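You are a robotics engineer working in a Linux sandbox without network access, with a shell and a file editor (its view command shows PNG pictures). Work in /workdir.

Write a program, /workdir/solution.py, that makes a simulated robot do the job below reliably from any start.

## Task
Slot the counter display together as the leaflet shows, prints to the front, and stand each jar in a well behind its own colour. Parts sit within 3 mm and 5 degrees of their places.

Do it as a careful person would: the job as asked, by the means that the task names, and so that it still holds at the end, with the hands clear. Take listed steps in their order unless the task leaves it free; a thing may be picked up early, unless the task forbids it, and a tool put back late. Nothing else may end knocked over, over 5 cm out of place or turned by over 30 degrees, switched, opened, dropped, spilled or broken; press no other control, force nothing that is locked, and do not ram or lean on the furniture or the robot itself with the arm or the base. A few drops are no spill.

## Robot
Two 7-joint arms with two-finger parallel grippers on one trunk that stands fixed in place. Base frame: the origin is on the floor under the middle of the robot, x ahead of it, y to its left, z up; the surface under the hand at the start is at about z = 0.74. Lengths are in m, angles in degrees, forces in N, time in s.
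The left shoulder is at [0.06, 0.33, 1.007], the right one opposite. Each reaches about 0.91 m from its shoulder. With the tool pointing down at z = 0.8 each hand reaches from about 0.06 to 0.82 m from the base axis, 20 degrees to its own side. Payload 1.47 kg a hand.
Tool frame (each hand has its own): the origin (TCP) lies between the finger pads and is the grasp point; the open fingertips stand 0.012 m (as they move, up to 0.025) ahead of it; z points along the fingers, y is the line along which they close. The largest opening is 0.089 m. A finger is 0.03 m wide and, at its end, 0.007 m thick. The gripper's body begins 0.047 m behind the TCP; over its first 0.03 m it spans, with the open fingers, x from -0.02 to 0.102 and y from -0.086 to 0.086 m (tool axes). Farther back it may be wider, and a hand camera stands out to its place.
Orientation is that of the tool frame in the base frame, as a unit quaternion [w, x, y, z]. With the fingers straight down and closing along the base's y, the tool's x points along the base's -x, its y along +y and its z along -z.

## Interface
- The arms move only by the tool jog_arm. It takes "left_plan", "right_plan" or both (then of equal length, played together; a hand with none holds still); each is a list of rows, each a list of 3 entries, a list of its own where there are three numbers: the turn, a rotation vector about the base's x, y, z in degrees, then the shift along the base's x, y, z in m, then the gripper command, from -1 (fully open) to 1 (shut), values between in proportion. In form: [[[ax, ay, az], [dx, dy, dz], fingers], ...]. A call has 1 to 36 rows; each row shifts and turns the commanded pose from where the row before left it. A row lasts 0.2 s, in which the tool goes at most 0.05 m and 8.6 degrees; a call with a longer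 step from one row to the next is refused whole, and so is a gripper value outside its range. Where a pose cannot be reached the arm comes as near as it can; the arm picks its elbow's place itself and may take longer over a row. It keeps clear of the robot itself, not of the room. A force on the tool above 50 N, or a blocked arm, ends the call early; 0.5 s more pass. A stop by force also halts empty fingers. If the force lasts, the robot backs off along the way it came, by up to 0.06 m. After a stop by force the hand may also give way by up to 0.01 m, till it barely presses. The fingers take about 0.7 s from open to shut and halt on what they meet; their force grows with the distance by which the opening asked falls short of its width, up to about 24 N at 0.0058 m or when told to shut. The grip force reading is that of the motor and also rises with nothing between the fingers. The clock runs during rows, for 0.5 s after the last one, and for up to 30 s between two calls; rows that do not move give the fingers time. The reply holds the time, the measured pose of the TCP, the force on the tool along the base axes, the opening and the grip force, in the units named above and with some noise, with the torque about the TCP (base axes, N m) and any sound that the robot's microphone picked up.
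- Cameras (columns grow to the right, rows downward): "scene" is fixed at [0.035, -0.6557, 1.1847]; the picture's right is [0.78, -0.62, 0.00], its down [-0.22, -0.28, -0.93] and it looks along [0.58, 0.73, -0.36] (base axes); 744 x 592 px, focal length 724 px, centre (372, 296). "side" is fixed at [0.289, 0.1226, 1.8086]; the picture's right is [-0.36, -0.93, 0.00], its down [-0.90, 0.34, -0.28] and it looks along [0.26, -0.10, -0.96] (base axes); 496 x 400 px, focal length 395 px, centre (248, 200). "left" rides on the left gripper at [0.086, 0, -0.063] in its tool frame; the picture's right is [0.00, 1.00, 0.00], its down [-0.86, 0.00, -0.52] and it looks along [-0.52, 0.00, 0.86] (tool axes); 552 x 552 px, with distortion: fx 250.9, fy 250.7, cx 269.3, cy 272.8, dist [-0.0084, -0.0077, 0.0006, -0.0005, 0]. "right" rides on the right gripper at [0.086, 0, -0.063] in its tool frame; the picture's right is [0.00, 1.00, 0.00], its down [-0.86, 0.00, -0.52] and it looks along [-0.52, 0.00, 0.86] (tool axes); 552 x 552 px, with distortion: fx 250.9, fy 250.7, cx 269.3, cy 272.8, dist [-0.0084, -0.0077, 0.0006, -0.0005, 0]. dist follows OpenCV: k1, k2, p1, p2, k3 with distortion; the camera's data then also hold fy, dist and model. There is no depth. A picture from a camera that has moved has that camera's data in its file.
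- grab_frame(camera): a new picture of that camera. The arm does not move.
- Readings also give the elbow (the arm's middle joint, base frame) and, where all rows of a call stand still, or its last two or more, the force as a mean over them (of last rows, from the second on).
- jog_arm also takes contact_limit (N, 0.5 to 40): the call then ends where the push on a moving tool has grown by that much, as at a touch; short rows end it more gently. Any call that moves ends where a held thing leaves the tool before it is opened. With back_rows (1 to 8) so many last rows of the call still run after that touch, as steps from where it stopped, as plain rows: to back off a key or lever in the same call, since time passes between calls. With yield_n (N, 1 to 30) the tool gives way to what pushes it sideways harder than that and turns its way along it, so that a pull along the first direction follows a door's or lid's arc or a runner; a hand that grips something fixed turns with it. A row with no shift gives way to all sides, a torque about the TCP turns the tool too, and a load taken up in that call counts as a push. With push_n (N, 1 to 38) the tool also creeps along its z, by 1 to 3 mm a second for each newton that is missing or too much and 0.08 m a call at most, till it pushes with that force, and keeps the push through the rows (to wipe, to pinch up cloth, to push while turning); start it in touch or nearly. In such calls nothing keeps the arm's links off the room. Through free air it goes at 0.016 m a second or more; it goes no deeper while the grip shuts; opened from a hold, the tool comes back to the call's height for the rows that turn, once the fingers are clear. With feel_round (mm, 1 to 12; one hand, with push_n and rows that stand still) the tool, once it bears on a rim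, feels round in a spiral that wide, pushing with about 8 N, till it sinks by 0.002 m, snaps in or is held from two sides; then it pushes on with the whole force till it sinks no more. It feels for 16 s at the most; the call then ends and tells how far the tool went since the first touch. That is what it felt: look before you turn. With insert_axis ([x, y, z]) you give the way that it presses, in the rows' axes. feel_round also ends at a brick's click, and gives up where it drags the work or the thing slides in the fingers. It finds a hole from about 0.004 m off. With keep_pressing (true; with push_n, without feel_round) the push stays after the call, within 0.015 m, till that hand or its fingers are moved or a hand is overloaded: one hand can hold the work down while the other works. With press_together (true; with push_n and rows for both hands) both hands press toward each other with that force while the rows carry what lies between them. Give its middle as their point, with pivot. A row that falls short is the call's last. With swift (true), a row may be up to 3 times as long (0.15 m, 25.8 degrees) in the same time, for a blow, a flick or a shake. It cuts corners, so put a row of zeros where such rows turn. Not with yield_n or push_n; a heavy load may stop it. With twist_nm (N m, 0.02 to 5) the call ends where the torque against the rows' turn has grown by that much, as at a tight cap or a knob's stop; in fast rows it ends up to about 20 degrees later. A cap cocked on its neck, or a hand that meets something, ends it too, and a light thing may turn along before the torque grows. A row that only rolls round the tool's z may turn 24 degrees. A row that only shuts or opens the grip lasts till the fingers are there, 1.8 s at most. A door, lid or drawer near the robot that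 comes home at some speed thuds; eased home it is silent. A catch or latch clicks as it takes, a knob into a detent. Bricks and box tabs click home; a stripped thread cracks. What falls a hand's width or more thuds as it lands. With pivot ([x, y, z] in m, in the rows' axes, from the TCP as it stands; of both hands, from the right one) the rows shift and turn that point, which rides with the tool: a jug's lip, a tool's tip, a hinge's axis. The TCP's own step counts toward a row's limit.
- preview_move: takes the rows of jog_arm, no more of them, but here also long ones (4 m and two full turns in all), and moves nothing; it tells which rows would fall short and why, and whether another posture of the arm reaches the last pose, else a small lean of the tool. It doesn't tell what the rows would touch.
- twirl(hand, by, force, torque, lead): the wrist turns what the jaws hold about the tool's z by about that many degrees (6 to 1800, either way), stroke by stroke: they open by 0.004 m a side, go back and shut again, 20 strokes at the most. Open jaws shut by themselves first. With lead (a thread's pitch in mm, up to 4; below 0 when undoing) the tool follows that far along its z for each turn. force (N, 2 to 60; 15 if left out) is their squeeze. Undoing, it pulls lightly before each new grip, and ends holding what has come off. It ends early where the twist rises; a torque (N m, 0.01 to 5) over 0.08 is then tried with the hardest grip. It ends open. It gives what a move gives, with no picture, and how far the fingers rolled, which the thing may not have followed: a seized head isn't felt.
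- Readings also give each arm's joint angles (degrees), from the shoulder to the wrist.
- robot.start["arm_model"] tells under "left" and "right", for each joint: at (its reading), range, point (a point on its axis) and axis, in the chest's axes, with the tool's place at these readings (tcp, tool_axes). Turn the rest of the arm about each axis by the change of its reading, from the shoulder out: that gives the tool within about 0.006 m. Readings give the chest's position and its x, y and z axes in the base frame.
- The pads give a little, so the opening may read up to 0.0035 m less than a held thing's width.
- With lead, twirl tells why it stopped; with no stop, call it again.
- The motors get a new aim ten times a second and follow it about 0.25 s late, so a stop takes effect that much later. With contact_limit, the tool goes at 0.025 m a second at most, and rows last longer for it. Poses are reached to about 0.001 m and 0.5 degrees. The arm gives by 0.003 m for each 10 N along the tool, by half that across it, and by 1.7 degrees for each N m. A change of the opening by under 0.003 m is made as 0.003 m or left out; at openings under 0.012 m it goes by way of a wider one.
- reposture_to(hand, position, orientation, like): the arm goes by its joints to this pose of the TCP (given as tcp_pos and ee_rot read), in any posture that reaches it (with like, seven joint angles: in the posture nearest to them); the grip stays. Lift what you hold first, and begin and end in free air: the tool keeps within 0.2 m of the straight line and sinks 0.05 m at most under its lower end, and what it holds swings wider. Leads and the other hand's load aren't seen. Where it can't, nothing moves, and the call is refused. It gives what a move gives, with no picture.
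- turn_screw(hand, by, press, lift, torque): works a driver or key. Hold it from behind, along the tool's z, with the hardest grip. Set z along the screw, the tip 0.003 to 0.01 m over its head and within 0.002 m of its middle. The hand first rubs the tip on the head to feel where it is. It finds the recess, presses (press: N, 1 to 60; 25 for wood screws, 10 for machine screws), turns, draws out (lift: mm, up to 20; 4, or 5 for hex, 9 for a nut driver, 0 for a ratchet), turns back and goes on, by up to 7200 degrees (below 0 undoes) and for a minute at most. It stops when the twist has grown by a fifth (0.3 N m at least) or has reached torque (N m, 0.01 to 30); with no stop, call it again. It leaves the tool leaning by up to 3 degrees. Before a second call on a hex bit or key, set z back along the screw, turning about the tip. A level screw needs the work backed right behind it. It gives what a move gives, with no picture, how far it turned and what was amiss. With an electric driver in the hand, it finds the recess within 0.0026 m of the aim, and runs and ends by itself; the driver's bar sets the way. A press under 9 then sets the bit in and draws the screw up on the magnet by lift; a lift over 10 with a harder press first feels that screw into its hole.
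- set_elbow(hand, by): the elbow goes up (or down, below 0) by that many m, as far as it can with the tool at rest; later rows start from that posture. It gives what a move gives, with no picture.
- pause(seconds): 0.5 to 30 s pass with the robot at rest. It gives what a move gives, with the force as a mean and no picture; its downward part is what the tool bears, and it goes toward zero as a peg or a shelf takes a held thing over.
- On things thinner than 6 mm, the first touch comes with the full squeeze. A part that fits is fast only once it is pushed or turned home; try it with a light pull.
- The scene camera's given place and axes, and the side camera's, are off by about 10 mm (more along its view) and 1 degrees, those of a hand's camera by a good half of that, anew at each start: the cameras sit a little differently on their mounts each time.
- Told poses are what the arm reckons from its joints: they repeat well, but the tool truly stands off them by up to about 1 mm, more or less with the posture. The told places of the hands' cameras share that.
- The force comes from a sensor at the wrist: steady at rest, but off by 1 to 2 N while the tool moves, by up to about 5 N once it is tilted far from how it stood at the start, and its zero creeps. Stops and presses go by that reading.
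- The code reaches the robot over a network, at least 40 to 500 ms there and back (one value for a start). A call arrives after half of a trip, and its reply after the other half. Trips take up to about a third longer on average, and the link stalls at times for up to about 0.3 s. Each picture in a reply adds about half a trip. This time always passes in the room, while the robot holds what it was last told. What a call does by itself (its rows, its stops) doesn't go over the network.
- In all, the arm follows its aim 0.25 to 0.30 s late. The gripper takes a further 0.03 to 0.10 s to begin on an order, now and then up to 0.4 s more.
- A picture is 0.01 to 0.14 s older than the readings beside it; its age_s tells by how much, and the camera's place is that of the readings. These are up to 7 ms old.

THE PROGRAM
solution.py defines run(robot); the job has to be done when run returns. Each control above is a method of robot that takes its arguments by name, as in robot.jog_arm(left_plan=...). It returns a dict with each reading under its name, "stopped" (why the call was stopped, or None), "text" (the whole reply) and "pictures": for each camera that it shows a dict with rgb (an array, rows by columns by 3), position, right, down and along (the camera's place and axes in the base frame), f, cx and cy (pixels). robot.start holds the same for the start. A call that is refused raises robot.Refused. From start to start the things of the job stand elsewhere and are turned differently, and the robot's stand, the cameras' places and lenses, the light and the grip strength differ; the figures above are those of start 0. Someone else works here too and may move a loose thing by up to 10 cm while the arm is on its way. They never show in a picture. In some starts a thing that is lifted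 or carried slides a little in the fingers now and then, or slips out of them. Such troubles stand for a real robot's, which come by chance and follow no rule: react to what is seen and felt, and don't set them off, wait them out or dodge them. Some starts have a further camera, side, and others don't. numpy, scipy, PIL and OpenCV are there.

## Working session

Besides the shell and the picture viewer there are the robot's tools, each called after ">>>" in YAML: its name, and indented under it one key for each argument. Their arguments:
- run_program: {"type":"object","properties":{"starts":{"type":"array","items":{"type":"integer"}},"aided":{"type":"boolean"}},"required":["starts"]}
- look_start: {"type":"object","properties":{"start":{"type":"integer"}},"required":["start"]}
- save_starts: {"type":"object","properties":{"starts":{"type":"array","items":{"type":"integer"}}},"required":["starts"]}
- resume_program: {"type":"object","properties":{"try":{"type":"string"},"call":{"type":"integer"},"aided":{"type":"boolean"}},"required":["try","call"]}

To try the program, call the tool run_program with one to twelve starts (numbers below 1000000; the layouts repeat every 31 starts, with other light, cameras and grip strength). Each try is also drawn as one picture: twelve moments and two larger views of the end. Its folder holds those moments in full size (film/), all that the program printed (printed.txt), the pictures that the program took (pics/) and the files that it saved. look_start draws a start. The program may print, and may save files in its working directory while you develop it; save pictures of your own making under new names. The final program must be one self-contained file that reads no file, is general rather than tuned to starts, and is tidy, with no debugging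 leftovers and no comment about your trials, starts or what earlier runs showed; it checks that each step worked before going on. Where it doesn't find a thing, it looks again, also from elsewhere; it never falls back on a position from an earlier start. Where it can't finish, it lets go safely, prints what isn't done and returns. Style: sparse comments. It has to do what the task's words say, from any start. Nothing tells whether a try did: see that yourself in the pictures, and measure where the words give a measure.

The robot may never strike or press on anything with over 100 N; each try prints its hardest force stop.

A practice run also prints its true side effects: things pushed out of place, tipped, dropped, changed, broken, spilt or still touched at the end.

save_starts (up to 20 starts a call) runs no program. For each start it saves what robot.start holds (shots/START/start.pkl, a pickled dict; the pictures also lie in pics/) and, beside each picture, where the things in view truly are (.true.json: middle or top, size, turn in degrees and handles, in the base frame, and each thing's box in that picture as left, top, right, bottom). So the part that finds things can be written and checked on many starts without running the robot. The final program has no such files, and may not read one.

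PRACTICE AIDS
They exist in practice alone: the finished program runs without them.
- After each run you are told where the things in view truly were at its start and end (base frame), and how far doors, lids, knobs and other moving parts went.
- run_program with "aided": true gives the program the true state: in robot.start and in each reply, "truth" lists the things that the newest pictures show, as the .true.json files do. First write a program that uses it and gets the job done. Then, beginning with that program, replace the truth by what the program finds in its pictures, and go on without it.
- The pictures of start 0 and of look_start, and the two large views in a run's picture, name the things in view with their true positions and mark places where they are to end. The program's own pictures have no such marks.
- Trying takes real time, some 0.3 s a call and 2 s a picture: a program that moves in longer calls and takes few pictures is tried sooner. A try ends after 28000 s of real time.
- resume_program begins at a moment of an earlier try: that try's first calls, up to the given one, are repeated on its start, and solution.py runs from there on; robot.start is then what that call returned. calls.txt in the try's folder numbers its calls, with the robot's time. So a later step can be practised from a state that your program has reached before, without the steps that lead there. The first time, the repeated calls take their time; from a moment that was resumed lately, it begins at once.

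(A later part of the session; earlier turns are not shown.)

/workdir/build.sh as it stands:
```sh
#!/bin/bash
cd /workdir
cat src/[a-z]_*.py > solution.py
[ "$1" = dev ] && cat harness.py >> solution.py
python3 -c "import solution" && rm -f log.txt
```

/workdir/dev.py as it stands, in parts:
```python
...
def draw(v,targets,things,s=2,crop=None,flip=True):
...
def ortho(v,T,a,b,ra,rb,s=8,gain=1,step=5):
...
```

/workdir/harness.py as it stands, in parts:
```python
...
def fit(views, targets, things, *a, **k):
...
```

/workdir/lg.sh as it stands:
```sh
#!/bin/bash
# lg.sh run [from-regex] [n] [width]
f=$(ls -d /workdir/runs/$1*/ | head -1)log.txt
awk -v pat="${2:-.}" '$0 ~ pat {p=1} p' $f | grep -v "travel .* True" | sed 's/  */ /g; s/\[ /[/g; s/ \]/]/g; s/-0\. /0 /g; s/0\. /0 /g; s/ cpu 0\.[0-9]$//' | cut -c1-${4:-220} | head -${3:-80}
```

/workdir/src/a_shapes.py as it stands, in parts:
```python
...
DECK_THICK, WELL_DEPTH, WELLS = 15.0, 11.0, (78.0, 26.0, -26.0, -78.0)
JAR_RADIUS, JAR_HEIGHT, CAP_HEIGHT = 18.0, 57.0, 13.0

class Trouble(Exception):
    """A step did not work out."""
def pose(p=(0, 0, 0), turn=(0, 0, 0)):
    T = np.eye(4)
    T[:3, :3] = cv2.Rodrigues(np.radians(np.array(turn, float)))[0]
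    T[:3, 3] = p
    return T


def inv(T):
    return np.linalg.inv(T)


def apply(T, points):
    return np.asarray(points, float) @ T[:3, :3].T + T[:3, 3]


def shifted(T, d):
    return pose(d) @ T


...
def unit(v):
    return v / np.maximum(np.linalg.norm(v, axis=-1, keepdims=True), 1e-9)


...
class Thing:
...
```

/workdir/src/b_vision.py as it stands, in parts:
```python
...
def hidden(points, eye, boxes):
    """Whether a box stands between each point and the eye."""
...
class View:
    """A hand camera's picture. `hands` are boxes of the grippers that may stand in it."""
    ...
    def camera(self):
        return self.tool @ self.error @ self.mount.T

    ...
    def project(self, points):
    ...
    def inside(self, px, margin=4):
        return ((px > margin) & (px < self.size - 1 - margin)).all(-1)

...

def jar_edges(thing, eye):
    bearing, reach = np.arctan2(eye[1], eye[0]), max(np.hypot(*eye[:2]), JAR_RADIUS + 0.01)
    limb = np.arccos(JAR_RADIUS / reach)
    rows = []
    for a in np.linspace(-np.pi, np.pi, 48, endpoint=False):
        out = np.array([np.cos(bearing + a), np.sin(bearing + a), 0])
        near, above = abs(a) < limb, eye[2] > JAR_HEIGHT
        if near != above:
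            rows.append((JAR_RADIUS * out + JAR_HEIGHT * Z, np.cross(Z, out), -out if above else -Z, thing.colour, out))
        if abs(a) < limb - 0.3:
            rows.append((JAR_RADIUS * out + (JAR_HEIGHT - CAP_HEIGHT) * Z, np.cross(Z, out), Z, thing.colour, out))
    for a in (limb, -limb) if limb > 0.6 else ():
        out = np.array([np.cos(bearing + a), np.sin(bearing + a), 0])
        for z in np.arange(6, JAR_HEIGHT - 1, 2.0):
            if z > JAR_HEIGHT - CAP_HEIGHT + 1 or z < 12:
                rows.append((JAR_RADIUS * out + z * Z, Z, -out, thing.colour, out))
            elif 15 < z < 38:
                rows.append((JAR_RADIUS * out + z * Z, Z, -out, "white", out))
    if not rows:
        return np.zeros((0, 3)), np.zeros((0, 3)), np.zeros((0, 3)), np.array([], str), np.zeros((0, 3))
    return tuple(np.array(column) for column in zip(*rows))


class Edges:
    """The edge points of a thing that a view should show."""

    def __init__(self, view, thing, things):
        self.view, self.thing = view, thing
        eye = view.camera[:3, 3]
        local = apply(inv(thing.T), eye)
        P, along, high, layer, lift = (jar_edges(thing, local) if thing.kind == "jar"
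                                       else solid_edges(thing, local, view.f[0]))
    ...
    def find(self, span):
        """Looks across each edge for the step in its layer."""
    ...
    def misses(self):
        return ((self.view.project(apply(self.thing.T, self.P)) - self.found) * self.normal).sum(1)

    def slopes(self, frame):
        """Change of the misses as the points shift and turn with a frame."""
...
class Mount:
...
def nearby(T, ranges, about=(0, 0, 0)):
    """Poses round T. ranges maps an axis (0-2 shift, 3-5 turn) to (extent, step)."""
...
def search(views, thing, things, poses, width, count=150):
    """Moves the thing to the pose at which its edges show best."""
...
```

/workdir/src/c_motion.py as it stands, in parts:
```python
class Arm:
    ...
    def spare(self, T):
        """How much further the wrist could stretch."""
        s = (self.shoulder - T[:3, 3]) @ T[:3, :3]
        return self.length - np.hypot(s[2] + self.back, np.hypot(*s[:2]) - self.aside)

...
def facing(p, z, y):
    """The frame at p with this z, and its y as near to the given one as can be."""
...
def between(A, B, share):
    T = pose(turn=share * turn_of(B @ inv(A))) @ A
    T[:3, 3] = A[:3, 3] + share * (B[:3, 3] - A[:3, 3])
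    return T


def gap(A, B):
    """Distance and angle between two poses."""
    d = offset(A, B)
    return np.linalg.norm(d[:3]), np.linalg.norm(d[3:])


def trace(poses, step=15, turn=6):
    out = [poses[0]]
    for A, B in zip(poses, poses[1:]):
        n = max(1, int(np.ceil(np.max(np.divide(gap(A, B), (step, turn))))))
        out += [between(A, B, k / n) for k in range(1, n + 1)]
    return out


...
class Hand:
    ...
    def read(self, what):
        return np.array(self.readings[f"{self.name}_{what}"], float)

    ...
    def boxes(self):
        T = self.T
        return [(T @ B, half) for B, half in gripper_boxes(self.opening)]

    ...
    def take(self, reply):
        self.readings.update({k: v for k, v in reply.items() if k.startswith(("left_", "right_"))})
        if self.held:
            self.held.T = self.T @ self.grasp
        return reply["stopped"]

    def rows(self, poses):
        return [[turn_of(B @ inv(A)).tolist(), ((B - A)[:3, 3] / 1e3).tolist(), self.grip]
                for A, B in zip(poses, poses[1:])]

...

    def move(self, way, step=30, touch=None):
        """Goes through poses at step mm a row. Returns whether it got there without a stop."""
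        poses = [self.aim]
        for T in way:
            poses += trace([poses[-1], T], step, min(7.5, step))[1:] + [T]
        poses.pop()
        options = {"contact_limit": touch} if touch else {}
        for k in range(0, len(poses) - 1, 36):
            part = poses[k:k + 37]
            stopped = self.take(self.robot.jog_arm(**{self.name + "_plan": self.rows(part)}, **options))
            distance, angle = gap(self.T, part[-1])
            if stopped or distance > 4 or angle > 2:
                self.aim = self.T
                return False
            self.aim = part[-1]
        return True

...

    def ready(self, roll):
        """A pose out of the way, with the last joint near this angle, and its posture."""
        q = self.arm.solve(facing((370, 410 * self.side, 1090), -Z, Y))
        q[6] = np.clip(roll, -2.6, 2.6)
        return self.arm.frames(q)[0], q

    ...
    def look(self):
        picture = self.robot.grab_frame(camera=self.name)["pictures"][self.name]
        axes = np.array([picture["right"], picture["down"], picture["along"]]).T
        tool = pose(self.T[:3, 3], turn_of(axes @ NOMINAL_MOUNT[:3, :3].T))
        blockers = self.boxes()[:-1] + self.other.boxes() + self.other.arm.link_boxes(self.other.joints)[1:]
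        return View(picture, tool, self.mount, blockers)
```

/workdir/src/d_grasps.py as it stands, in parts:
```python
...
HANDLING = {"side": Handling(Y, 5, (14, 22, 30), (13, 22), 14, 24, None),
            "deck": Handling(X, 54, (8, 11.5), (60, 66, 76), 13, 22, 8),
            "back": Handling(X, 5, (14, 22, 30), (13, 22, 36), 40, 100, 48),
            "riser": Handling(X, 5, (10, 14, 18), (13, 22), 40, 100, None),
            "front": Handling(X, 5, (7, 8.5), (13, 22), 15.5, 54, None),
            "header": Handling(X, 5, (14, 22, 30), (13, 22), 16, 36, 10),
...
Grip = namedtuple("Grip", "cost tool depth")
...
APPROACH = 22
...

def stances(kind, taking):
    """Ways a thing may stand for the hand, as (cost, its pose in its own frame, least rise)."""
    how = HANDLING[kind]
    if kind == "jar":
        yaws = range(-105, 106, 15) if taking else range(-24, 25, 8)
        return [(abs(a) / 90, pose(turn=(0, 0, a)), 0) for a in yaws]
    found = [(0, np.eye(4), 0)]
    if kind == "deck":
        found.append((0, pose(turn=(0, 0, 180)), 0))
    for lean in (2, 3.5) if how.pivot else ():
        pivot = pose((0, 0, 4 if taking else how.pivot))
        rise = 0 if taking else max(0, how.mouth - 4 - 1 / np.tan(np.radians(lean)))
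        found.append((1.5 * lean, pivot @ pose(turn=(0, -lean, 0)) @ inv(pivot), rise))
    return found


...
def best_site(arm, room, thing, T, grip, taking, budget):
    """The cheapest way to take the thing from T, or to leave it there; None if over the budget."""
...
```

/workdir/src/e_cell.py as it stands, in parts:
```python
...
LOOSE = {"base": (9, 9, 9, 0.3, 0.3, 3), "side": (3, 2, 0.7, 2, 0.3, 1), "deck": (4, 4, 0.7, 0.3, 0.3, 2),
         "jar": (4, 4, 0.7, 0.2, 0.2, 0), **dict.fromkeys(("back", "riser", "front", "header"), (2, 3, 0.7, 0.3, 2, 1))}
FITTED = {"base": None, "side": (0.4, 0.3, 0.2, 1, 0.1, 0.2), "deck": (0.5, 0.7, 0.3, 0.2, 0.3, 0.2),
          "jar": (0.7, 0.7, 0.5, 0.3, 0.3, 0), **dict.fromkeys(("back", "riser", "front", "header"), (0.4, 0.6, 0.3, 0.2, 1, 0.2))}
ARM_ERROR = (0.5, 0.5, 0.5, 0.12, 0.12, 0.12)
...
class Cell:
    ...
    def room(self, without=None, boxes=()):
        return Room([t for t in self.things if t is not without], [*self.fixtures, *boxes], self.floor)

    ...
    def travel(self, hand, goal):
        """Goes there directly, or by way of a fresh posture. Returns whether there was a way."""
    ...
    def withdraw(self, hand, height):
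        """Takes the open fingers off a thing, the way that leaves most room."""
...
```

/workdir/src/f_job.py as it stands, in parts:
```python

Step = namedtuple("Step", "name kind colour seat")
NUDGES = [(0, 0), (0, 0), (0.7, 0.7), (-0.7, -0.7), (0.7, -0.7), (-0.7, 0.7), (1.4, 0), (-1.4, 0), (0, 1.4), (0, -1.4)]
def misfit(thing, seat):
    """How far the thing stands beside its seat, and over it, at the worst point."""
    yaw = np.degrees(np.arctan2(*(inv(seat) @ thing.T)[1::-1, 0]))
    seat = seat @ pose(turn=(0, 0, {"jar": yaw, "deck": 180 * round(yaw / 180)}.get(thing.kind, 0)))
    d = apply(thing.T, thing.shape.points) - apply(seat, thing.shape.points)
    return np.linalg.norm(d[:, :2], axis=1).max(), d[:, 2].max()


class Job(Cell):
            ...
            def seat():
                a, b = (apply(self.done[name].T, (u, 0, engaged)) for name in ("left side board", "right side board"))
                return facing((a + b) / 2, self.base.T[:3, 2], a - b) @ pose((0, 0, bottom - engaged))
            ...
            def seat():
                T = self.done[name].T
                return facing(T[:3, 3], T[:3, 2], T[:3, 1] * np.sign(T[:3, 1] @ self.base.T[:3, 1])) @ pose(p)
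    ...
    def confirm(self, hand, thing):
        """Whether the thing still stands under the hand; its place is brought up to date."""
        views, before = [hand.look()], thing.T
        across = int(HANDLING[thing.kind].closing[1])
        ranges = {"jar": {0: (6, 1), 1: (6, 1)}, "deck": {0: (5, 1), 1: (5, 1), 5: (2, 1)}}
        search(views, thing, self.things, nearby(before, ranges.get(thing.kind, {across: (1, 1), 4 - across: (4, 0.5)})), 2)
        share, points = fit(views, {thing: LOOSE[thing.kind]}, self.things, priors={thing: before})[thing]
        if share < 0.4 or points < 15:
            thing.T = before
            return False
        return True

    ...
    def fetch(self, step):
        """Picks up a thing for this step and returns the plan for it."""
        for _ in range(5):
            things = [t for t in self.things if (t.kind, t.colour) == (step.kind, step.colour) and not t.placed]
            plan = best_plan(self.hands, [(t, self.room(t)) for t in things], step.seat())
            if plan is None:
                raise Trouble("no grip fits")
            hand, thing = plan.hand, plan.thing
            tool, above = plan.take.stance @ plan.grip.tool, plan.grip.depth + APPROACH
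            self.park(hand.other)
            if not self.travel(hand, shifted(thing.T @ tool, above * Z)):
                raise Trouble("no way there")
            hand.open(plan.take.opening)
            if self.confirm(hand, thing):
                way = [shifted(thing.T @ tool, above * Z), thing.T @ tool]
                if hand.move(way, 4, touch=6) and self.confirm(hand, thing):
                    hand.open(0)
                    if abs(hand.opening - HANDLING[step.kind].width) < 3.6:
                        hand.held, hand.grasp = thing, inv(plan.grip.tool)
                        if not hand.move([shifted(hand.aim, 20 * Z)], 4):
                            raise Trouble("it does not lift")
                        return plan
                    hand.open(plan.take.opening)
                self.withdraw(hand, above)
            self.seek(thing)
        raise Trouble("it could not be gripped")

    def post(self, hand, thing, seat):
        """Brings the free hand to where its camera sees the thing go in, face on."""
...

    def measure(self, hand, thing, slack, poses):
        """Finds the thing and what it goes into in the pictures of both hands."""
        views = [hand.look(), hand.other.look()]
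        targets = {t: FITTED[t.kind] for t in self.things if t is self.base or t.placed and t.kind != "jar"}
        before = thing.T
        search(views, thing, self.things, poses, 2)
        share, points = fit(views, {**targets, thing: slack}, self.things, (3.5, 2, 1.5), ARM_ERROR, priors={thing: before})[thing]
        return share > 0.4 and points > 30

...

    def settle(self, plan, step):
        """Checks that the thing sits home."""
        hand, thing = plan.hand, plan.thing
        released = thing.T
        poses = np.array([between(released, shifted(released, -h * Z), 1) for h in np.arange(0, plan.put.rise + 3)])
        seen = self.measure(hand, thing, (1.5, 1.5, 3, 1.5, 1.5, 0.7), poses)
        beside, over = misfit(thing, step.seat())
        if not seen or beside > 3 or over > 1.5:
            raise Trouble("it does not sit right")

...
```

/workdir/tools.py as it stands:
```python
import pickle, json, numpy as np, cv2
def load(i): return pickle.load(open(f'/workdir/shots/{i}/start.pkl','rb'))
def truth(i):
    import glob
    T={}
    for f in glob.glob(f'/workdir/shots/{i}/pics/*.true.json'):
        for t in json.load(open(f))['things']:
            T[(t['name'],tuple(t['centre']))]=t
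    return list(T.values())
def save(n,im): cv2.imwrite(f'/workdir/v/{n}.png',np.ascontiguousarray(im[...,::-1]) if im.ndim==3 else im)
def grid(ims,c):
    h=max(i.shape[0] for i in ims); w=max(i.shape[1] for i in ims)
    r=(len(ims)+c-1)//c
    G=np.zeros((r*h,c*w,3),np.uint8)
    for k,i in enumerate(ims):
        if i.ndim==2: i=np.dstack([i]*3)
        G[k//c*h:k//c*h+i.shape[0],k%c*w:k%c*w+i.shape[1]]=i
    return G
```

```bash
cd /workdir && python3 - <<'EOF'
import re
p='src/c_motion.py'; s=open(p).read()
old=s[s.index('    def move(self, way'):s.index('    def ready(self, roll)')]
new='''    def jog(self, poses, **options):
        stopped = self.take(self.robot.jog_arm(**{self.name + "_plan": self.rows(poses)}, **options))
        astray = stopped or gap(self.T, poses[-1])[0] > 2
        self.aim = self.T if astray else between(poses[-1], self.T, 0.5)
        return not stopped

    def move(self, way, step=30, touch=None):
        """Goes through poses at step mm a row. Returns whether it got there without a stop."""
        poses = [self.aim]
        for T in way:
            poses += trace([poses[-1], T], step, min(7.5, step))[1:] + [T]
        poses.pop()
        options = {"contact_limit": touch} if touch else {}
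        if not all(self.jog(poses[k:k + 37], **options) for k in range(0, len(poses) - 1, 36)):
            return False
        if way and not touch and 2 < gap(self.T, way[-1])[0] < 10:
            self.jog([self.aim, way[-1]])
        distance, angle = gap(self.T, way[-1]) if way else (0, 0)
        return distance < 4 and angle < 2

    def open(self, width, wait=True):
        self.grip = float(np.clip(1 - 2 * width / 88.8, -1, 1))
        if width:
            self.held = None
        if wait:
            self.jog([self.aim] * 3)

'''
s=s.replace(old,new); open(p,'w').write(s)

p='src/d_grasps.py'; s=open(p).read()
s=s.replace('(8, 11.5), (60, 66, 76)','(8, 10.5), (60, 66, 76)')
s=s.replace('''def stances(kind, taking):''','''def squared(kind, grasp):
    """The nearest way for a thing to lie flat between the pads."""
    tool, closing = inv(grasp), HANDLING[kind].closing
    flat = 1 - closing
    return inv(facing(tool[:3, 3] * flat, tool[:3, 2] * flat, tool[:3, 1] * closing))


def stances(kind, taking):''')
open(p,'w').write(s)

p='src/f_job.py'; s=open(p).read()
s=s.replace('''        share, points = fit(views, {thing: LOOSE[thing.kind]}, self.things, priors={thing: before})[thing]
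''','''        share, points = fit(views, {thing: UNDER_HAND[thing.kind]}, self.things, priors={thing: before})[thing]
''')
s=s.replace('''                        if not hand.move([shifted(hand.aim, 20 * Z)], 4):
                            raise Trouble("it does not lift")
''','''                        if not hand.move([shifted(hand.aim, 20 * Z)], 4):
                            raise Trouble("it does not lift")
''')
old=s[s.index('    def measure(self'):s.index('    def settle(self')]
new='''    def measure(self, hand, thing, slack, poses, prior):
        """Finds the thing and what it goes into in the pictures of both hands."""
        views = [hand.look(), hand.other.look()]
        targets = {t: FITTED[t.kind] for t in self.things if t is self.base or t.placed and t.kind != "jar"}
        search(views, thing, self.things, poses, 2)
        found = fit(views, {**targets, thing: slack}, self.things, (3.5, 2, 1.5), ARM_ERROR, priors={thing: prior})
        share, points = found[thing]
        return share > 0.4 and points > 30

    def gauge(self, hand):
        """Measures how the thing sits in the fingers."""
        thing, how = hand.held, HANDLING[hand.held.kind]
        slack = np.r_[np.where(how.closing, 0.7, 4), np.where(how.closing, 3, 0.2)]
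        slack[5] *= thing.kind != "jar"
        grasp = squared(thing.kind, hand.grasp)
        poses = nearby(hand.T, {0: (12, 2), 2: (12, 2), 4: (8, 1)}, (0, 0, 15)) @ grasp
        if hand.opening < how.width - 3.6 or not self.measure(hand, thing, slack, poses, hand.T @ grasp):
            raise Trouble("it is not seen in the hand")
        hand.grasp = inv(hand.T) @ thing.T

    def insert(self, plan, step):
        """Lines the held thing up over its seat, lets it in as far as the fingers can go, and lets go."""
        hand, thing, how, site = plan.hand, plan.thing, HANDLING[step.kind], plan.put

        def goal(rise, nudge=(0, 0)):
            return shifted(step.seat() @ site.stance, (*nudge, rise))

        def tool(rise, nudge=(0, 0)):
            return goal(rise, nudge) @ inv(hand.grasp)

        high = next((h for h in (how.hover + 24, how.hover + 12) if hand.arm.spare(tool(h)) > 8), how.hover)
        if not self.travel(hand, tool(high)):
            raise Trouble("no way to its place")
        self.post(hand.other, thing, goal(0))
        self.gauge(hand)
        site = best_site(hand.arm, self.room(thing), thing, step.seat(), Grip(0, inv(hand.grasp), 0), False, 30) or site
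        hand.move([tool(high), tool(how.hover), tool(how.mouth + 6)], 4, touch=5)
        for nudge in NUDGES:
            self.gauge(hand)
            way = [tool(how.mouth + 5, nudge), tool(how.mouth + 2, nudge), tool(site.rise - 0.5 * (site.rise == 0), nudge)]
            hand.move(way, 1.4, touch=5)
            self.gauge(hand)
            beside, over = misfit(thing, goal(0))
            if over < min(site.rise + 3, how.mouth - 2.5) and beside < 3:
                hand.open(site.opening)
                self.withdraw(hand, plan.grip.depth + APPROACH - 6)
                return
            hand.move([shifted(hand.aim, (how.mouth + 6 - min(over, how.mouth)) * Z)], 3)
        raise Trouble("it does not go in")

'''
s=s.replace(old,new)
s=s.replace('''        poses = np.array([between(released, shifted(released, -h * Z), 1) for h in np.arange(0, plan.put.rise + 3)])
        seen = self.measure(hand, thing, (1.5, 1.5, 3, 1.5, 1.5, 0.7), poses)
''','''        poses = np.array([shifted(released, -h * Z) for h in np.arange(0, plan.put.rise + 3)])
        seen = self.measure(hand, thing, (1.5, 1.5, 6, 1.5, 1.5, 0.7 * (thing.kind != "jar")), poses, released)
''')
s=s.replace('''Step = namedtuple(''','''UNDER_HAND = {**LOOSE, "side": (1, 2, 0.2, 2, 0.1, 1), **dict.fromkeys(("back", "riser", "front", "header"), (2, 1, 0.2, 0.1, 2, 1))}
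Step = namedtuple(''')
open(p,'w').write(s)
EOF
echo '{"resume":"/workdir/runs/011_start0/state5.pkl"}' > cfg.json; ./build.sh dev; ls runs/011_start0 | head -30; tail -3 runs/011_start0/calls.txt | cut -c1-150
```

```text
calls.txt
end.pkl
film
film.png
fit102.pkl
fit106.pkl
fit109.pkl
fit113.pkl
fit119.pkl
fit121.pkl
fit129.pkl
fit133.pkl
fit136.pkl
fit140.pkl
fit146.pkl
fit148.pkl
fit157.pkl
fit161.pkl
fit164.pkl
fit168.pkl
fit174.pkl
fit176.pkl
fit185.pkl
fit189.pkl
fit192.pkl
fit195.pkl
fit198.pkl
fit201.pkl
fit205.pkl
fit208.pkl
259 521.8 s jog_arm
260 522.3 s preview_move
261 526.5 s jog_arm
```

>>> resume_program:
  try: "011_start0"
  call: 249

```text
start 0: the program ran to its end; ended at 748 s after 114 calls; force stops 0; side effects: display pine is still touched; picture: runs/012_start0/film.png
truly, at the start (base frame, m): stepped side board middle [0.623, -0.107, 0.816], turned -90.0 degrees; stepped side board middle [0.623, -0.155, 0.816], turned -90.0 degrees; jar deck middle [0.467, 0.35, 0.756], turned -90.0 degrees; jar deck middle [0.467, 0.065, 0.756], turned -90.0 degrees; low front board middle [0.535, 0.35, 0.771], turned -90.0 degrees; riser board middle [0.646, 0.35, 0.793], turned -90.0 degrees; tall back board middle [0.702, 0.35, 0.831], turned -90.0 degrees; header sign middle [0.59, 0.35, 0.794], turned -90.0 degrees; pine bath salts jar middle [0.69, -0.229, 0.777], turned -142.0 degrees; lemon bath salts jar middle [0.54, -0.3, 0.777], turned -77.0 degrees; rose bath salts jar middle [0.47, -0.14, 0.777], turned -100.0 degrees; lake bath salts jar middle [0.68, -0.3, 0.777], turned -73.0 degrees; pine bath salts jar middle [0.554, -0.235, 0.777], turned -119.0 degrees; lemon bath salts jar middle [0.61, -0.3, 0.777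], turned -69.0 degrees; rose bath salts jar middle [0.61, -0.22, 0.777], turned -92.0 degrees; lake bath salts jar middle [0.47, -0.26, 0.777], turned -115.0 degrees
truly, at the end (base frame, m): stepped side board middle [0.621, 0.175, 0.822], turned -90.0 degrees; stepped side board middle [0.621, -0.045, 0.822], turned -90.0 degrees; jar deck middle [0.656, 0.065, 0.851], turned -90.0 degrees; jar deck middle [0.582, 0.065, 0.806], turned -90.0 degrees; low front board middle [0.55, 0.065, 0.791], turned -90.0 degrees; riser board middle [0.622, 0.065, 0.813], turned -90.0 degrees; tall back board middle [0.688, 0.066, 0.851], turned -90.0 degrees; header sign middle [0.688, 0.066, 0.951], turned -90.0 degrees; pine bath salts jar middle [0.675, -0.202, 0.777], turned -143.0 degrees; lemon bath salts jar middle [0.54, -0.3, 0.777], turned -77.0 degrees; rose bath salts jar middle [0.47, -0.14, 0.777], turned -100.0 degrees; lake bath salts jar middle [0.68, -0.3, 0.777], turned -73.0 degrees; pine bath salts jar middle [0.656, 0.143, 0.93], turned -105.0 degrees; lemon bath salts jar middle [0.61, -0.3, 0.777], turned -69.0 degrees; rose bath salts jar middle [0.61, -0.22, 0.777], turned -92.0 degrees; lake bath salts jar middle [0.47, -0.26, 0.777], turned -115.0 degrees
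step 5 call 249; step 6 call 276; step 7 call 302; step 8 call 328; Traceback (most recent call last):
  File "solution.py", line 1525, in run
    _run(_Spy(robot))
    ~~~~^^^^^^^^^^^^^
  File "solution.py", line 1348, in run
    job.do(step)
    ~~~~~~^^^^^^
  File "solution.py", line 1517, in _do2
    return _do(self, step)
  File "solution.py", line 1339, in do
    self.insert(plan, step)
    ~~~~~~~~~~~^^^^^^^^^^^^
  File "solution.py", line 1311, in insert
    self.gauge(hand)
    ~~~~~~~~~~^^^^^^
  File "solution.py", line 1414, in g
    r = f(*a, **k)
  File "solution.py", line 1294, in gauge
    raise Trouble("it is not seen in the hand")
<run_path>.Trouble: it is not seen in the hand
```

```bash
cd /workdir && ./lg.sh 012 "STEP 5" 140 230 | grep -v "gauge grasp" | sed 's/base [^;]*; //; s/side [0-9.]*\/[0-9]* ; //g; s/deck [0-9.]*\/[0-9]* ; //g' | cut -c1-200
```

```text
[249 0s] STEP 5 riser real 239
[249 0s] plan left c6.6 tip [0 0 79.] z [0 0 -1.] take w22 [0 0 0.] put h17.3 [0 0 0.] thing [645.8 350.4 749.7 0.1 -0.1 0.]
[251 502s] jog r n22 [369.2 -408.9 1089.7] F [0.4 0.7 0.] w13.2 sw -3 J7 135 
[253 510s] jog l n28 [644.5 350.1 881.2] F [-0.4 -0.5 -0.2] w12.9 sw 19 J7 102 
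[254 511s] jog l n1 [645.9 350.1 886.3] F [-0.3 -0.6 0.1] w12.9 sw 19 J7 101 
[255 512s] jog l n2 [645.8 350.1 886.2] F [-0.2 -0.6 0.2] w22.1 sw 19 J7 101 
[256 512s] fit [256] riser 1.00/122 [1. -0.2 0.1 0 -0.4 0.1] err
[257 516s] jog l n10 c6 [646. 349.7 853.1] F [0 -0.2 -0.1] w22.1 sw 20 J7 103 
[258 516s] fit [258] riser 0.99/116 [-1. 0 0.1 0 0.6 -0.] err
[259 519s] jog l n2 [645.9 349.7 853.] F [-0.5 0 1.] w5.3 sw 20 J7 103 
[260 521s] jog l n5 [646. 350.5 873.4] F [-0.6 -0.7 -0.7] w5.0 sw 19 J7 102 
[262 526s] jog l n18 [621.6 65.3 997.2] F [-0.2 -0.2 -0.4] w5.0 sw 25 J7 127 
[264 532s] jog r n22 [464.4 63.7 873.5] F [-1.4 -0.9 -2.] w13.2 sw -44 J7 158 
[264 532s] post eye [-202.9 -1.7 200.3]
[266 532s] fit [265, 266] back 0.63/242 ; riser 0.79/280 [0.2 0.3 1.4 -0.3 -0.1 0.] err [0.2 0.2 0.4 0.1 0 -0.] [0.7 0.4 0.1 -0.1 0.1 -0.1]
[267 540s] jog l n24 c5 [622.3 64.2 919.4] F [0 -0.2 -0.7] w5.0 sw 25 J7 129 
[269 540s] fit [268, 269] back 0.63/112 ; riser 0.89/346 [-0.6 -1.9 0.6 0.1 0.1 -0.] err [0.3 -0.2 0.2 0.1 0 0.] [0.5 0.3 0.1 -0.1 0.2 -0.]
[270 549s] jog l n25 c5 [622.4 64.8 891.3] F [-0.4 -0.4 -0.3] w5.0 sw 26 J7 130 
[272 549s] fit [271, 272] back 0.67/73 ; riser 0.89/266 [-0.3 -0.2 0.4 0 -0.2 -0.] err [0.2 -0.5 0 0 0 -0.] [0.7 0.3 0.2 -0.1 0.1 -0.]
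[272 549s] misfit 0.7 18.6 [0.4 -0.5 18.3 -0.1 -0.5 -0.] at [622.4 65. 788. -0.1 -0.4 -0.2]
[273 552s] jog l n2 [622.4 64.8 891.5] F [-0.2 -0.5 0.3] w12.9 sw 26 J7 130 
[274 555s] jog l n6 c8 [622.3 64.8 917.3] F [-0.2 -0.2 -0.1] w12.9 sw 25 J7 129 
[276 555s] fit [275, 276] back 0.67/116 ; riser 0.99/219 [1.4 0.3 0.8 0.2 -1. 0.1] err [0.2 -0.3 0.5 0 0 0.] [0.6 0.3 0.2 -0.1 0.1 -0.]
[276 555s] misfit 1.8 0.3 [1.7 -0.2 0.1 0.1 -1.4 0.] at [623.7 65.3 769.8 0.1 -1.3 -0.1]
[276 555s] STEP 6 front board real 289
[276 555s] plan left c8.9 tip [0 0 37.] z [0 0 -1.] take w22 [0 0 0.] put h10.7 [0 0 0.] thing [534.5 350.2 749.9 0.1 0.3 0.1]
[278 564s] jog r n23 [369.6 -410.1 1090.3] F [0.6 0.2 -0.2] w13.2 sw -4 J7 146 
[280 568s] jog l n11 [534.8 349.4 840.7] F [-0.6 -0.3 0.5] w12.9 sw 10 J7 99 
[281 569s] jog l n2 [534.6 349.6 840.2] F [-0.5 -0.4 0.4] w22.1 sw 10 J7 99 
[282 569s] fit [282] front 1.00/122 [1.2 -0.4 0.1 0 -1. -0.] err
[283 573s] jog l n10 c6 [535. 349.7 811.] F [-0.1 -0.4 0.] w22.1 sw 12 J7 101 
[284 573s] fit [284] front 0.98/116 [0.8 0.3 0.1 0 -1. -0.] err
[285 576s] jog l n2 [535.1 349.6 811.4] F [0 -0.5 0.1] w5.0 sw 12 J7 101 
[286 578s] jog l n5 [535.2 349.7 831.7] F [0.1 -0.5 -0.2] w5.0 sw 11 J7 99 
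[288 582s] jog l n13 [548.5 65.4 909.7] F [-0.1 -0.7 -0.3] w5.0 sw 20 J7 133 
[290 588s] jog r n23 [390.1 66.4 818.4] F [-1.1 -0.4 -2.] w13.2 sw -45 J7 159 
[290 588s] post eye [-205. 1.2 144.7]
[292 588s] fit [291, 292] back 0.72/86 ; riser 0.90/159 ; front 0.85/354 [-0.4 1. -0.4 0.2 0 -0.] err [0.3 -0.2 0.2 0.1 0 -0.] [0.7 0.2 0.3 0 0 -0.]
[293 595s] jog l n18 c5 [549.6 64.5 854.] F [-0.3 -0.5 -0.5] w5.0 sw 23 J7 136 
[295 595s] fit [294, 295] back 0.51/77 ; riser 0.78/96 ; front 0.97/438 [-0.9 -0.1 1.5 0 0 -0.] err [0.1 -0.7 0.5 0.1 0 -0.] [0.7 0.3 0.3 0 0 -0.]
[296 600s] jog l n11 c5 [550.2 65.4 843.2] F [0.1 -0.7 -0.3] w5.0 sw 23 J7 136 
[298 600s] fit [297, 298] back 0.54/67 ; riser 0.71/85 ; front 0.95/442 [-0.6 -0.2 2.7 0 0.1 -0.1] err [-0.1 -0.4 -0.2 0 0 0.] [0.8 0.3 0.3 0 0 -0.]
[298 600s] misfit 0.7 11.5 [-0.1 0.5 11.4 -0.1 0.3 0.1] at [549.2 66. 781.3 0 0.4 0.]
[299 603s] jog l n2 [550.4 65.2 842.3] F [0.1 -0.6 0.4] w12.9 sw 23 J7 136 
[300 606s] jog l n5 c8 [550.6 64.6 866.] F [0 -0.6 0.2] w12.9 sw 22 J7 135 
[302 606s] fit [301, 302] back 0.79/56 ; riser 0.85/108 ; front 0.96/408 [0.7 -0.8 1.2 0 -1.1 -0.1] err [0.2 -0.5 0.2 0 -0.1 0.] [0.6 0.3 0.3 0 0.1 -0.]
[302 606s] misfit 0.8 -0.3 [0.5 -0.4 -0.4 0 -0.8 0.1] at [549.9 65.1 769.5 0 -0.7 -0.]
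[302 606s] STEP 7 header real 329
[302 606s] plan left c2.2 tip [0 0 60.2] z [0 -0.5 -0.9] take w22 [0 0 0.] put h0.0 [0 0 0.] thing [590.5 350.5 749.3 -0.2 -0.3 -0.1]
[304 614s] jog r n23 [369.2 -409.4 1089.9] F [0.7 0 0.3] w13.2 sw -4 J7 146 
[306 618s] jog l n11 [589.6 362.4 891.6] F [-0.6 -0.2 -1.6] w12.9 sw 31 J7 81 
[307 619s] jog l n2 [589.8 363.1 891.5] F [-0.8 -0.2 -1.7] w22.1 sw 31 J7 81 
[308 619s] fit [308] header 0.97/68 [0.8 0.1 0.1 0 -0.5 0.2] err
[309 624s] jog l n18 c6 [589.9 363.1 829.8] F [-0.6 -0.1 -1.6] w22.1 sw 32 J7 79 
[310 624s] fit [310] header 0.62/60 [-0.1 -0.1 0.1 0 0.4 0.1] err
[311 627s] jog l n2 [589.9 363.1 829.8] F [-0.9 -0.1 -1.7] w5.3 sw 32 J7 79 
[312 629s] jog l n5 [589.6 363.7 850.2] F [-0.7 -0.2 -2.5] w5.3 sw 32 J7 80 
[314 634s] jog l n17 [688.2 77.6 1048.4] F [-0.8 -0.3 -2.5] w5.3 sw 38 J7 114 
[316 641s] jog r n23 [530.7 66.6 967.6] F [-1.4 -0.8 -2.4] w13.2 sw 24 J7 132 
[316 641s] post eye [-203.1 0.7 157.2]
[318 641s] fit [317, 318] back 0.95/175 ; riser 0.90/236 ; front 0.93/157 [0 0.2 0.5 -0.1 0 -0.]; header 0.72/166 [-0.2 -1.2 1.4 -1. 0 0.2] err [0.1 -0.2
[319 646s] jog l n14 c5 [688. 78.2 1009.7] F [-0.7 -0.3 -2.2] w5.3 sw 37 J7 112 
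[321 646s] fit [320, 321] back 0.82/175 ; riser 0.94/240 ; front 0.96/161 ; header 0.69/166 [-0.2 -0.9 -0.1 -0.8 0 0.2] err [0.1 -0.2 0.2 0.1 0 -0.] [-0.
[322 653s] jog l n20 c5 [687.6 78.4 987.3] F [-0.1 -0.3 -1.4] w5.3 sw 38 J7 112 
[324 653s] fit [323, 324] back 0.97/65 ; riser 0.93/243 ; front 0.94/165 ; header 0.62/189 [-0.1 0.5 -0.5 0.3 0 0.2] err [0.4 -0.1 0.2 0 0 -0.] [0 0.3 0.
[324 653s] misfit 0.7 0.4 [-0.3 0.6 -0.3 0.4 0.2 0.] at [687.9 66.7 906.4 0.5 -0.3 0.1]
[325 657s] jog l n2 [687.5 78.3 987.3] F [-0.2 -0.2 -1.6] w12.9 sw 38 J7 112 
[326 660s] jog l n11 c8 [687.4 78.1 1041.4] F [-0.6 -0.7 -1.8] w12.9 sw 38 J7 114 
[328 660s] fit [327, 328] back 0.58/109 ; riser 0.94/236 ; front 0.94/158 ; header 0.76/221 [1.9 -0.4 -0.1 -0.1 -1.1 0.1] err [0.5 -0.2 0.6 0 0.1 -0.] [0
[328 660s] misfit 1.7 0.2 [1.5 0.1 -0.5 0.4 -0.9 0.1] at [689.8 66.2 906.3 0.4 -1.4 0.2]
[328 660s] STEP 8 pine jar in the upper deck real 371
[328 660s] plan right c3.4 tip [4.1 0 34.9] z [0.5 0 -0.9] take w58 [0 0 -45.] put h0.0 [0 0 0.] thing [689.5 -228.1 748.1 0.1 0.4 0.]
[330 667s] jog l n16 [370.2 409. 1088.8] F [0 -1.1 -0.2] w12.9 sw -33 J7 92 
[332 673s] jog r n21 [368.5 -410.3 1089.3] F [0.6 0 -0.1] w13.2 sw -2 J7 130 
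[333 679s] rep r n0 [369.8 -410 1090.] F [0.7 -0.1 -0.1] w13.2 sw 0 J7 -91 
[335 684s] jog r n15 [683.5 -222.6 856.2] F [0 -0.1 -1.1] w13.2 sw 6 J7 -86 
[336 686s] jog r n2 [683.5 -222.6 856.3] F [0.1 -0.3 -0.8] w58.1 sw 6 J7 -86 
[337 686s] fit [337] pine 0.05/82 [1.4 1. -0.2 0 0 -0.] err
[339 692s] jog r n15 [370.7 -410 1089.5] F [0.8 0.1 0.] w13.2 sw 0 J7 -86 
[340 698s] rep r n0 [370.5 -409.7 1089.5] F [1. 0.1 0.2] w13.2 sw 0 J7 129 
[342 702s] jog r n13 [614.2 -165.4 981.5] F [-0.1 -0.6 -0.4] w13.2 sw 6 J7 134 
[345 707s] jog r n9 [618.1 -278.3 985.3] F [0 -0.1 0.] w13.2 sw 2 J7 141 
[346 707s] fit [343, 346] pine 0.62/164 [0.1 0.3 -0.6 0 0 0.] err
[346 707s] seek [674.6 -201.7 748.8 0 0.1 0.]
[346 707s] plan left c3.7 tip [2.1 0 34.9] z [0.3 0 -1.] take w48 [0 0 -15.] put h0.0 [0 0 0.] thing [553.7 -234.1 749. 0.4 0.2 0.]
[348 713s] jog r n10 [370.6 -409.8 1088.6] F [0.7 0 -0.1] w13.2 sw -6 J7 137 
[350 719s] jog l n24 [550.2 -233.4 855.2] F [-1. -1.1 0.2] w12.9 sw -36 J7 25 
[351 721s] jog l n2 [550.4 -233.3 856.6] F [-0.7 -0.8 0.1] w47.9 sw -36 J7 24 
[352 721s] fit [352] pine 0.87/82 [-1.2 -0.3 -1.2 0 0 -0.] err
[353 726s] jog l n15 c6 [549.8 -234.3 805.8] F [-1.2 -0.9 0.1] w47.9 sw -37 J7 24 
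[354 726s] fit [354] pine 0.84/82 [-0.6 0 -1.3 0 0 -0.] err
[355 728s] jog l n2 [550.1 -234.5 806.4] F [-1. -0.5 0.4] w36.0 sw -37 J7 24 
[356 731s] jog l n6 [549.8 -233.7 826.5] F [-1. -0.5 -0.5] w36.0 sw -37 J7 24 
[358 736s] jog l n19 [651.9 142.6 958.7] F [-0.7 -0.6 -0.4] w36.0 sw -27 J7 0 
[359 741s] rep r n0 [370.8 -409.8 1089.6] F [0.7 0.1 0.3] w13.2 sw 0 J7 -43 
[361 747s] jog r n17 [592.5 15.7 951.1] F [0.5 0.1 0.4] w13.2 sw 5 J7 -42 
[361 747s] post eye [0.9 -202.8 142.4]
[363 747s] fit [362, 363] back 0.51/87 ; header 0.30/205 ; riser 0.82/117 ; front 0.88/163 ; pine 0.34/67 [1.7 0.1 1.9 0 -0.6 -0.] err [0 -0.3 -0.3 0 0 0
[363 747s] Traceback (most recent call last):
 File "solution.py", line 1525, in run
 _run(_Spy(robot))
 ~~~~^^^^^^^^^^^^^
 File "solution.py", line 1348, in run
 job.do(step)
 ~~~~~~^^^^^^
 File "solution.py", line 1517, in _do2
 return _do(self, step)
 File "solution.py", line 1339, in do
 self.insert(plan, step)
 ~~~~~~~~~~~^^^^^^^^^^^^
 File "solution.py", line 1311, in insert
 self.gauge(hand)
 ~~~~~~~~~~^^^^^^
 File "solution.py", line 1414, in g
 r = f(*a, **k)
 File "solution.py", line 1294, in gauge
 raise Trouble("it is not seen in the hand")
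<run_path>.Trouble: it is not seen in the hand

[363 747s] END real 422 cpu 10 pics 37
```

```bash
cd /workdir && cat > fv.py <<'EOF'
from dev import *
import sys
def loadfit(run,n):
    d=glob.glob('/workdir/runs/%s*'%run)[0]; r=pickle.load(open(f'{d}/fit{n}.pkl','rb')); views=[]
    for w in r['views']:
        m=Mount(); m.T=w['mount']
        pic=dict(rgb=np.zeros((552,552,3),np.uint8),f=w['f'][0],fy=w['f'][1],cx=w['centre'][0]+.5,cy=w['centre'][1]+.5,dist=w['dist'])
        v=View(pic,w['tool'],m,w['hands']); v.error=w['error']; v.id=w['id']; v.truth=w['truth']
        v.rgb=cv2.imread(f"{d}/v{w['id']}.png")[...,::-1].astype(np.float32); views.append(v)
    things=[];targets=[]
    for k,c,T,p,tg in r['things']:
        t=Thing(k,T,c); t.placed=p; things.append(t)
        if tg: targets.append(t)
    return views,things,targets
def around(v,ts,half):
    px=np.vstack([v.project(apply(t.T,t.shape.points)) for t in ts]); px=px[v.inside(px)]
    c=552-(px.min(0)+px.max(0))/2 if len(px) else np.array([276,276]); c=np.clip(c,half,552-half).astype(int)
    return (c[0]-half,c[1]-half,c[0]+half,c[1]+half)
if __name__=='__main__':
    run=sys.argv[1]; half=int(sys.argv[2]); ims=[]
    for n in sys.argv[3:]:
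        views,things,targets=loadfit(run,n)
        focus=[t for t in targets if not t.placed and t.kind!='base'] or targets
        s=max(1,round(260/half))
        ims+=[draw(v,targets,things,s,around(v,focus,half)) for v in views[:4]]
    save('f',grid(ims,2))
EOF
python3 fv.py 012 90 363 354
```

```text
(no output)
```

View /workdir/v/f.png

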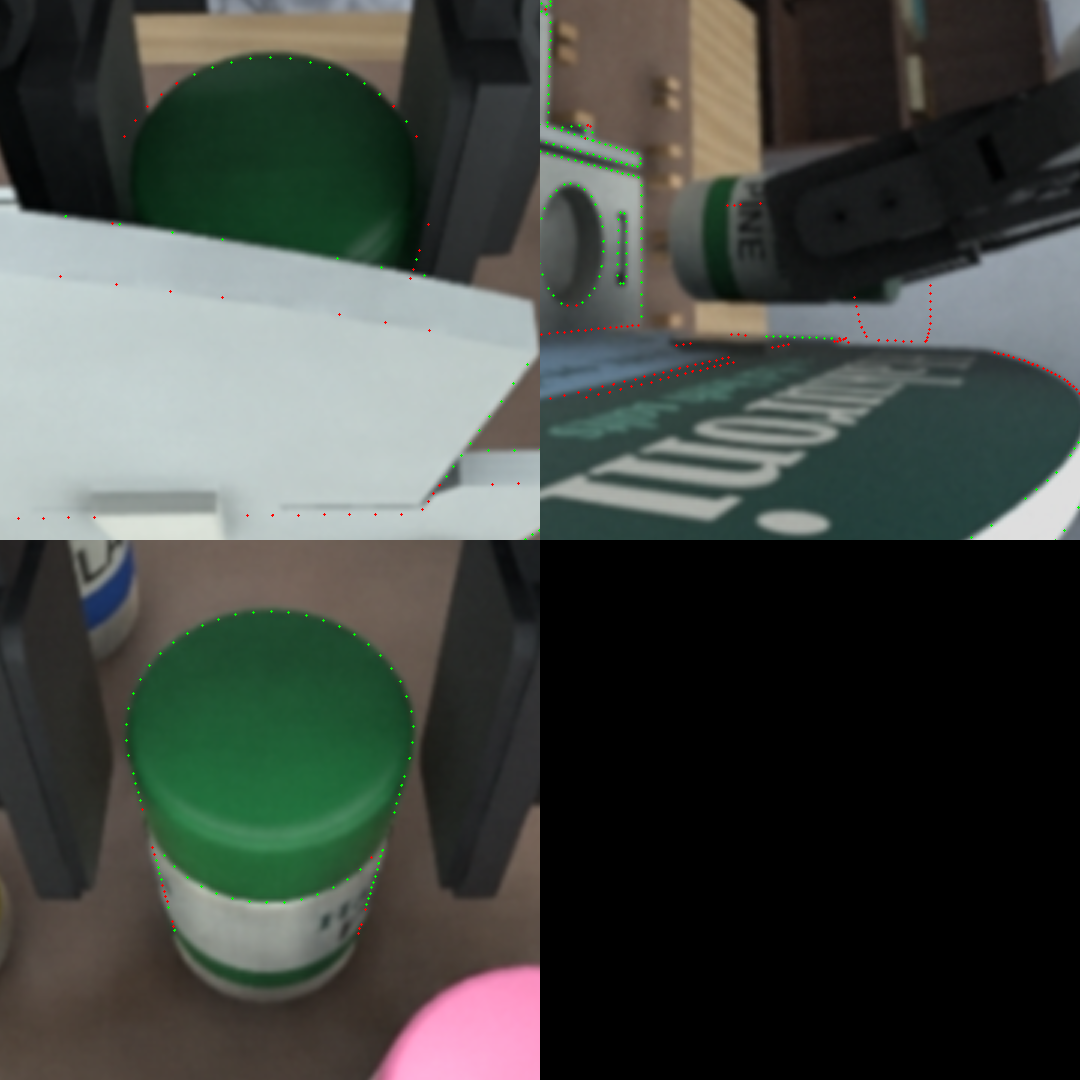

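```bash
cd /workdir && ls runs/010_start0/fit* && cat > t7.py <<'EOF'
from fv import *
views,things,targets=loadfit('010',88)
ims=[]
for j in [t for t in things if t.kind=='jar']:
    best=[]
    for v in views:
        eye=v.camera[:3,3]; d=eye-j.T[:3,3]; el=np.degrees(np.arctan2(d[2],np.hypot(*d[:2])))
        out=unit(d*(1,1,0)); P=j.T[:3,3]+18.5*out+np.arange(0,57,3)[:,None]*Z
        if v.inside(v.project(P),20).all() and not hidden(P,eye,v.hands+[b for t in things if t is not j for b in t.boxes()]).any(): best.append((np.linalg.norm(d)/np.cos(np.radians(el)),v,out))
    if not best: continue
    _,v,out=min(best,key=lambda b:b[0])
    ims.append(ortho(v,pose(j.T[:3,3]+18*out),np.cross(Z,out),Z,(-20,20),(-4,62),s=6,step=10))
save('f',grid(ims[:8],4))
EOF
python3 t7.py
```

```text
runs/010_start0/fit88.pkl
```

View /workdir/v/f.png

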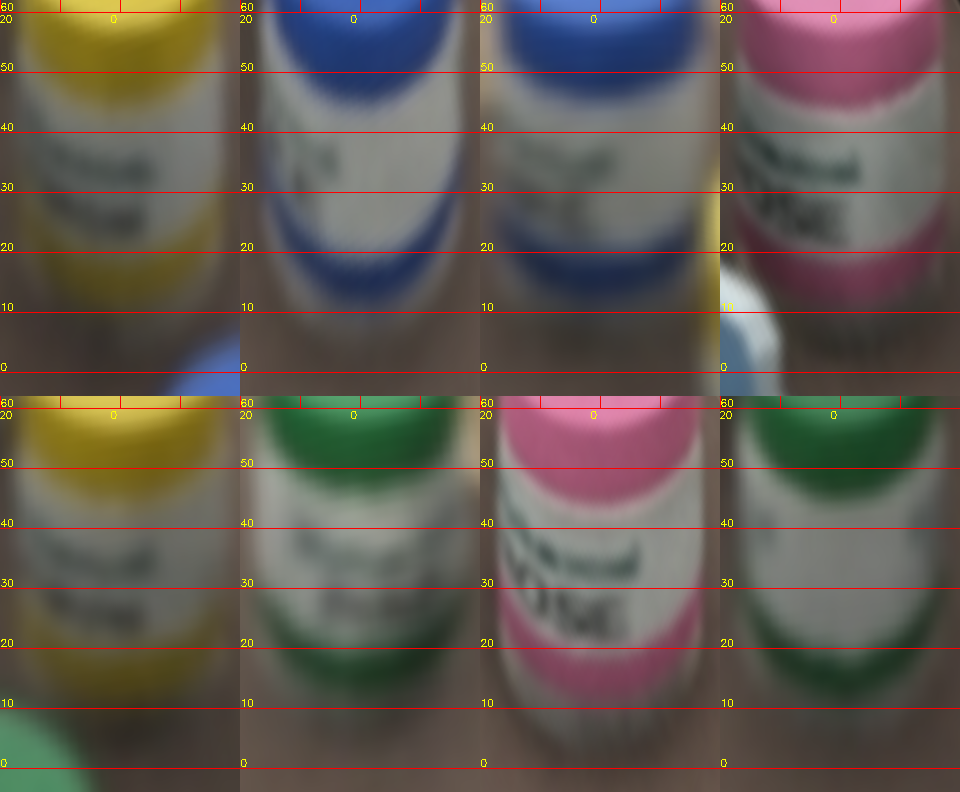

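```bash
cd /workdir && python3 - <<'EOF'
from tools import *
for t in truth(0):
    if 'pine' in t['name'] or 'deck' in t['name']: print({k:v for k,v in t.items() if k!='box'})
p='src/a_shapes.py'; s=open(p).read()
s=s.replace("JAR_RADIUS, JAR_HEIGHT, CAP_HEIGHT = 18.0, 57.0, 13.0","JAR_RADIUS, JAR_HEIGHT, JAR_BAND, JAR_CAP = 18.0, 56.0, (11.5, 19.0), 44.0")
open(p,'w').write(s)
p='src/b_vision.py'; s=open(p).read()
old=s[s.index('def jar_edges'):s.index('class Edges')]
new='''def jar_edges(thing, eye):
    """Like solid_edges, for the outline of a jar's cap, its label and the band under it."""
    bearing, reach = np.arctan2(eye[1], eye[0]), max(np.hypot(*eye[:2]), JAR_RADIUS + 0.01)
    limb, above = np.arccos(JAR_RADIUS / reach), eye[2] > JAR_HEIGHT
    rows = []
    for a in np.linspace(-np.pi, np.pi, 48, endpoint=False):
        out = np.array([np.cos(bearing + a), np.sin(bearing + a), 0])
        rings = [(JAR_HEIGHT, -out if above else -Z)] if (abs(a) < limb) != above else []
        if abs(a) < limb - 0.3 and limb > 0.6:
            rings += [(JAR_CAP, Z), (JAR_BAND[1], -Z), (JAR_BAND[0], Z)]
        rows += [(JAR_RADIUS * out + z * Z, np.cross(Z, out), high, thing.colour, out) for z, high in rings]
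    for a in (limb, -limb) if limb > 0.6 else ():
        out = np.array([np.cos(bearing + a), np.sin(bearing + a), 0])
        for z in (*np.arange(JAR_BAND[0] + 1.5, JAR_BAND[1] - 1, 2), *np.arange(JAR_CAP + 1.5, JAR_HEIGHT - 1, 1.5)):
            rows.append((JAR_RADIUS * out + z * Z, Z, -out, thing.colour, out))
    return tuple(np.array(column) for column in zip(*rows))


'''
s=s.replace(old,new); open(p,'w').write(s)
EOF
cat > t7.py <<'EOF'
from fv import *
import collections
for run,n in (('010',88),('012',354),('012',352),('012',346)):
    views,things,targets=loadfit(run,n)
    jars=[t for t in targets if t.kind=='jar']
    r=fit(views,{j:(3,3,0.01,.01,.01,0) for j in jars if not j.T.__setitem__((2,3),749)},things)
    print(n,[(j.colour,round(r[j][0],2),r[j][1],j.T[:2,3].round(1)) for j in jars])
    acc=collections.defaultdict(list)
    for v in views:
        for j in jars:
            e=Edges(v,j,things)
            if not len(e.P): continue
            e.find(3); m=e.misses(); S=e.slopes(j.T)
            for P,mi,s,w in zip(e.P,m,S,e.weight):
                if w<.3: continue
                rad=s[:2]@P[:2]/18
                if P[2] in(11.5,19,44): acc[P[2]].append(-mi/s[2])
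                elif P[2]==56: acc['top r'].append(-mi/rad) if abs(rad)>.3 else 0
                else: acc['limb cap' if P[2]>40 else 'limb band'].append(-mi/rad)
    print({k:(round(float(np.median(a)),2),len(a)) for k,a in acc.items()})
EOF
python3 t7.py
```

```text
{'name': 'jar deck', 'centre': [0.467, 0.35, 0.756], 'size': [0.25, 0.054, 0.015], 'yaw': -90.0, 'tilt': 0, 'foot_top_z': [0.749, 0.764]}
{'name': 'jar deck', 'centre': [0.467, 0.065, 0.756], 'size': [0.25, 0.054, 0.015], 'yaw': -90.0, 'tilt': 0, 'foot_top_z': [0.749, 0.764]}
{'name': 'pine bath salts jar', 'centre': [0.69, -0.229, 0.777], 'size': [0.036, 0.036, 0.057], 'yaw': -142.0, 'tilt': 0, 'foot_top_z': [0.749, 0.806]}
{'name': 'pine bath salts jar', 'centre': [0.554, -0.235, 0.777], 'size': [0.036, 0.036, 0.057], 'yaw': -119.0, 'tilt': 0, 'foot_top_z': [0.749, 0.806]}
88 [('lemon', np.float64(0.73), 877, array([ 539.9, -299.5])), ('lake', np.float64(0.8), 923, array([ 470. , -259.4])), ('lake', np.float64(0.77), 886, array([ 679.8, -299.4])), ('rose', np.float64(0.82), 979, array([ 609.9, -219.5])), ('lemon', np.float64(0.8), 783, array([ 610.2, -299.5])), ('pine', np.float64(0.7), 791, array([ 689.6, -228.2])), ('rose', np.float64(0.77), 1283, array([ 469.9, -139.6])), ('pine', np.float64(0.72), 1094, array([ 554. , -234.6]))]
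{'top r': (0.1, 1584), np.float64(44.0): (0.35, 1407), np.float64(11.5): (-0.27, 1089), np.float64(19.0): (0.71, 957), 'limb band': (0.19, 120), 'limb cap': (-0.48, 995)}
354 [('pine', np.float64(0.59), 94, array([ 554.1, -234.6]))]
{'top r': (-0.46, 29), np.float64(44.0): (-0.06, 15), np.float64(19.0): (0.29, 14), np.float64(11.5): (0.69, 15), 'limb cap': (-0.51, 14)}
352 [('pine', np.float64(0.84), 94, array([ 553.6, -234.3]))]
{'top r': (-0.25, 29), np.float64(44.0): (0.56, 15), np.float64(11.5): (0.05, 13), np.float64(19.0): (1.14, 7), 'limb cap': (-0.37, 14)}
346 [('pine', np.float64(0.56), 200, array([ 676.2, -201. ]))]
{'top r': (-1.21, 52), np.float64(44.0): (1.66, 36), 'limb band': (-3.12, 6), 'limb cap': (-0.55, 28), np.float64(11.5): (0.5, 14), np.float64(19.0): (-0.24, 11)}
```

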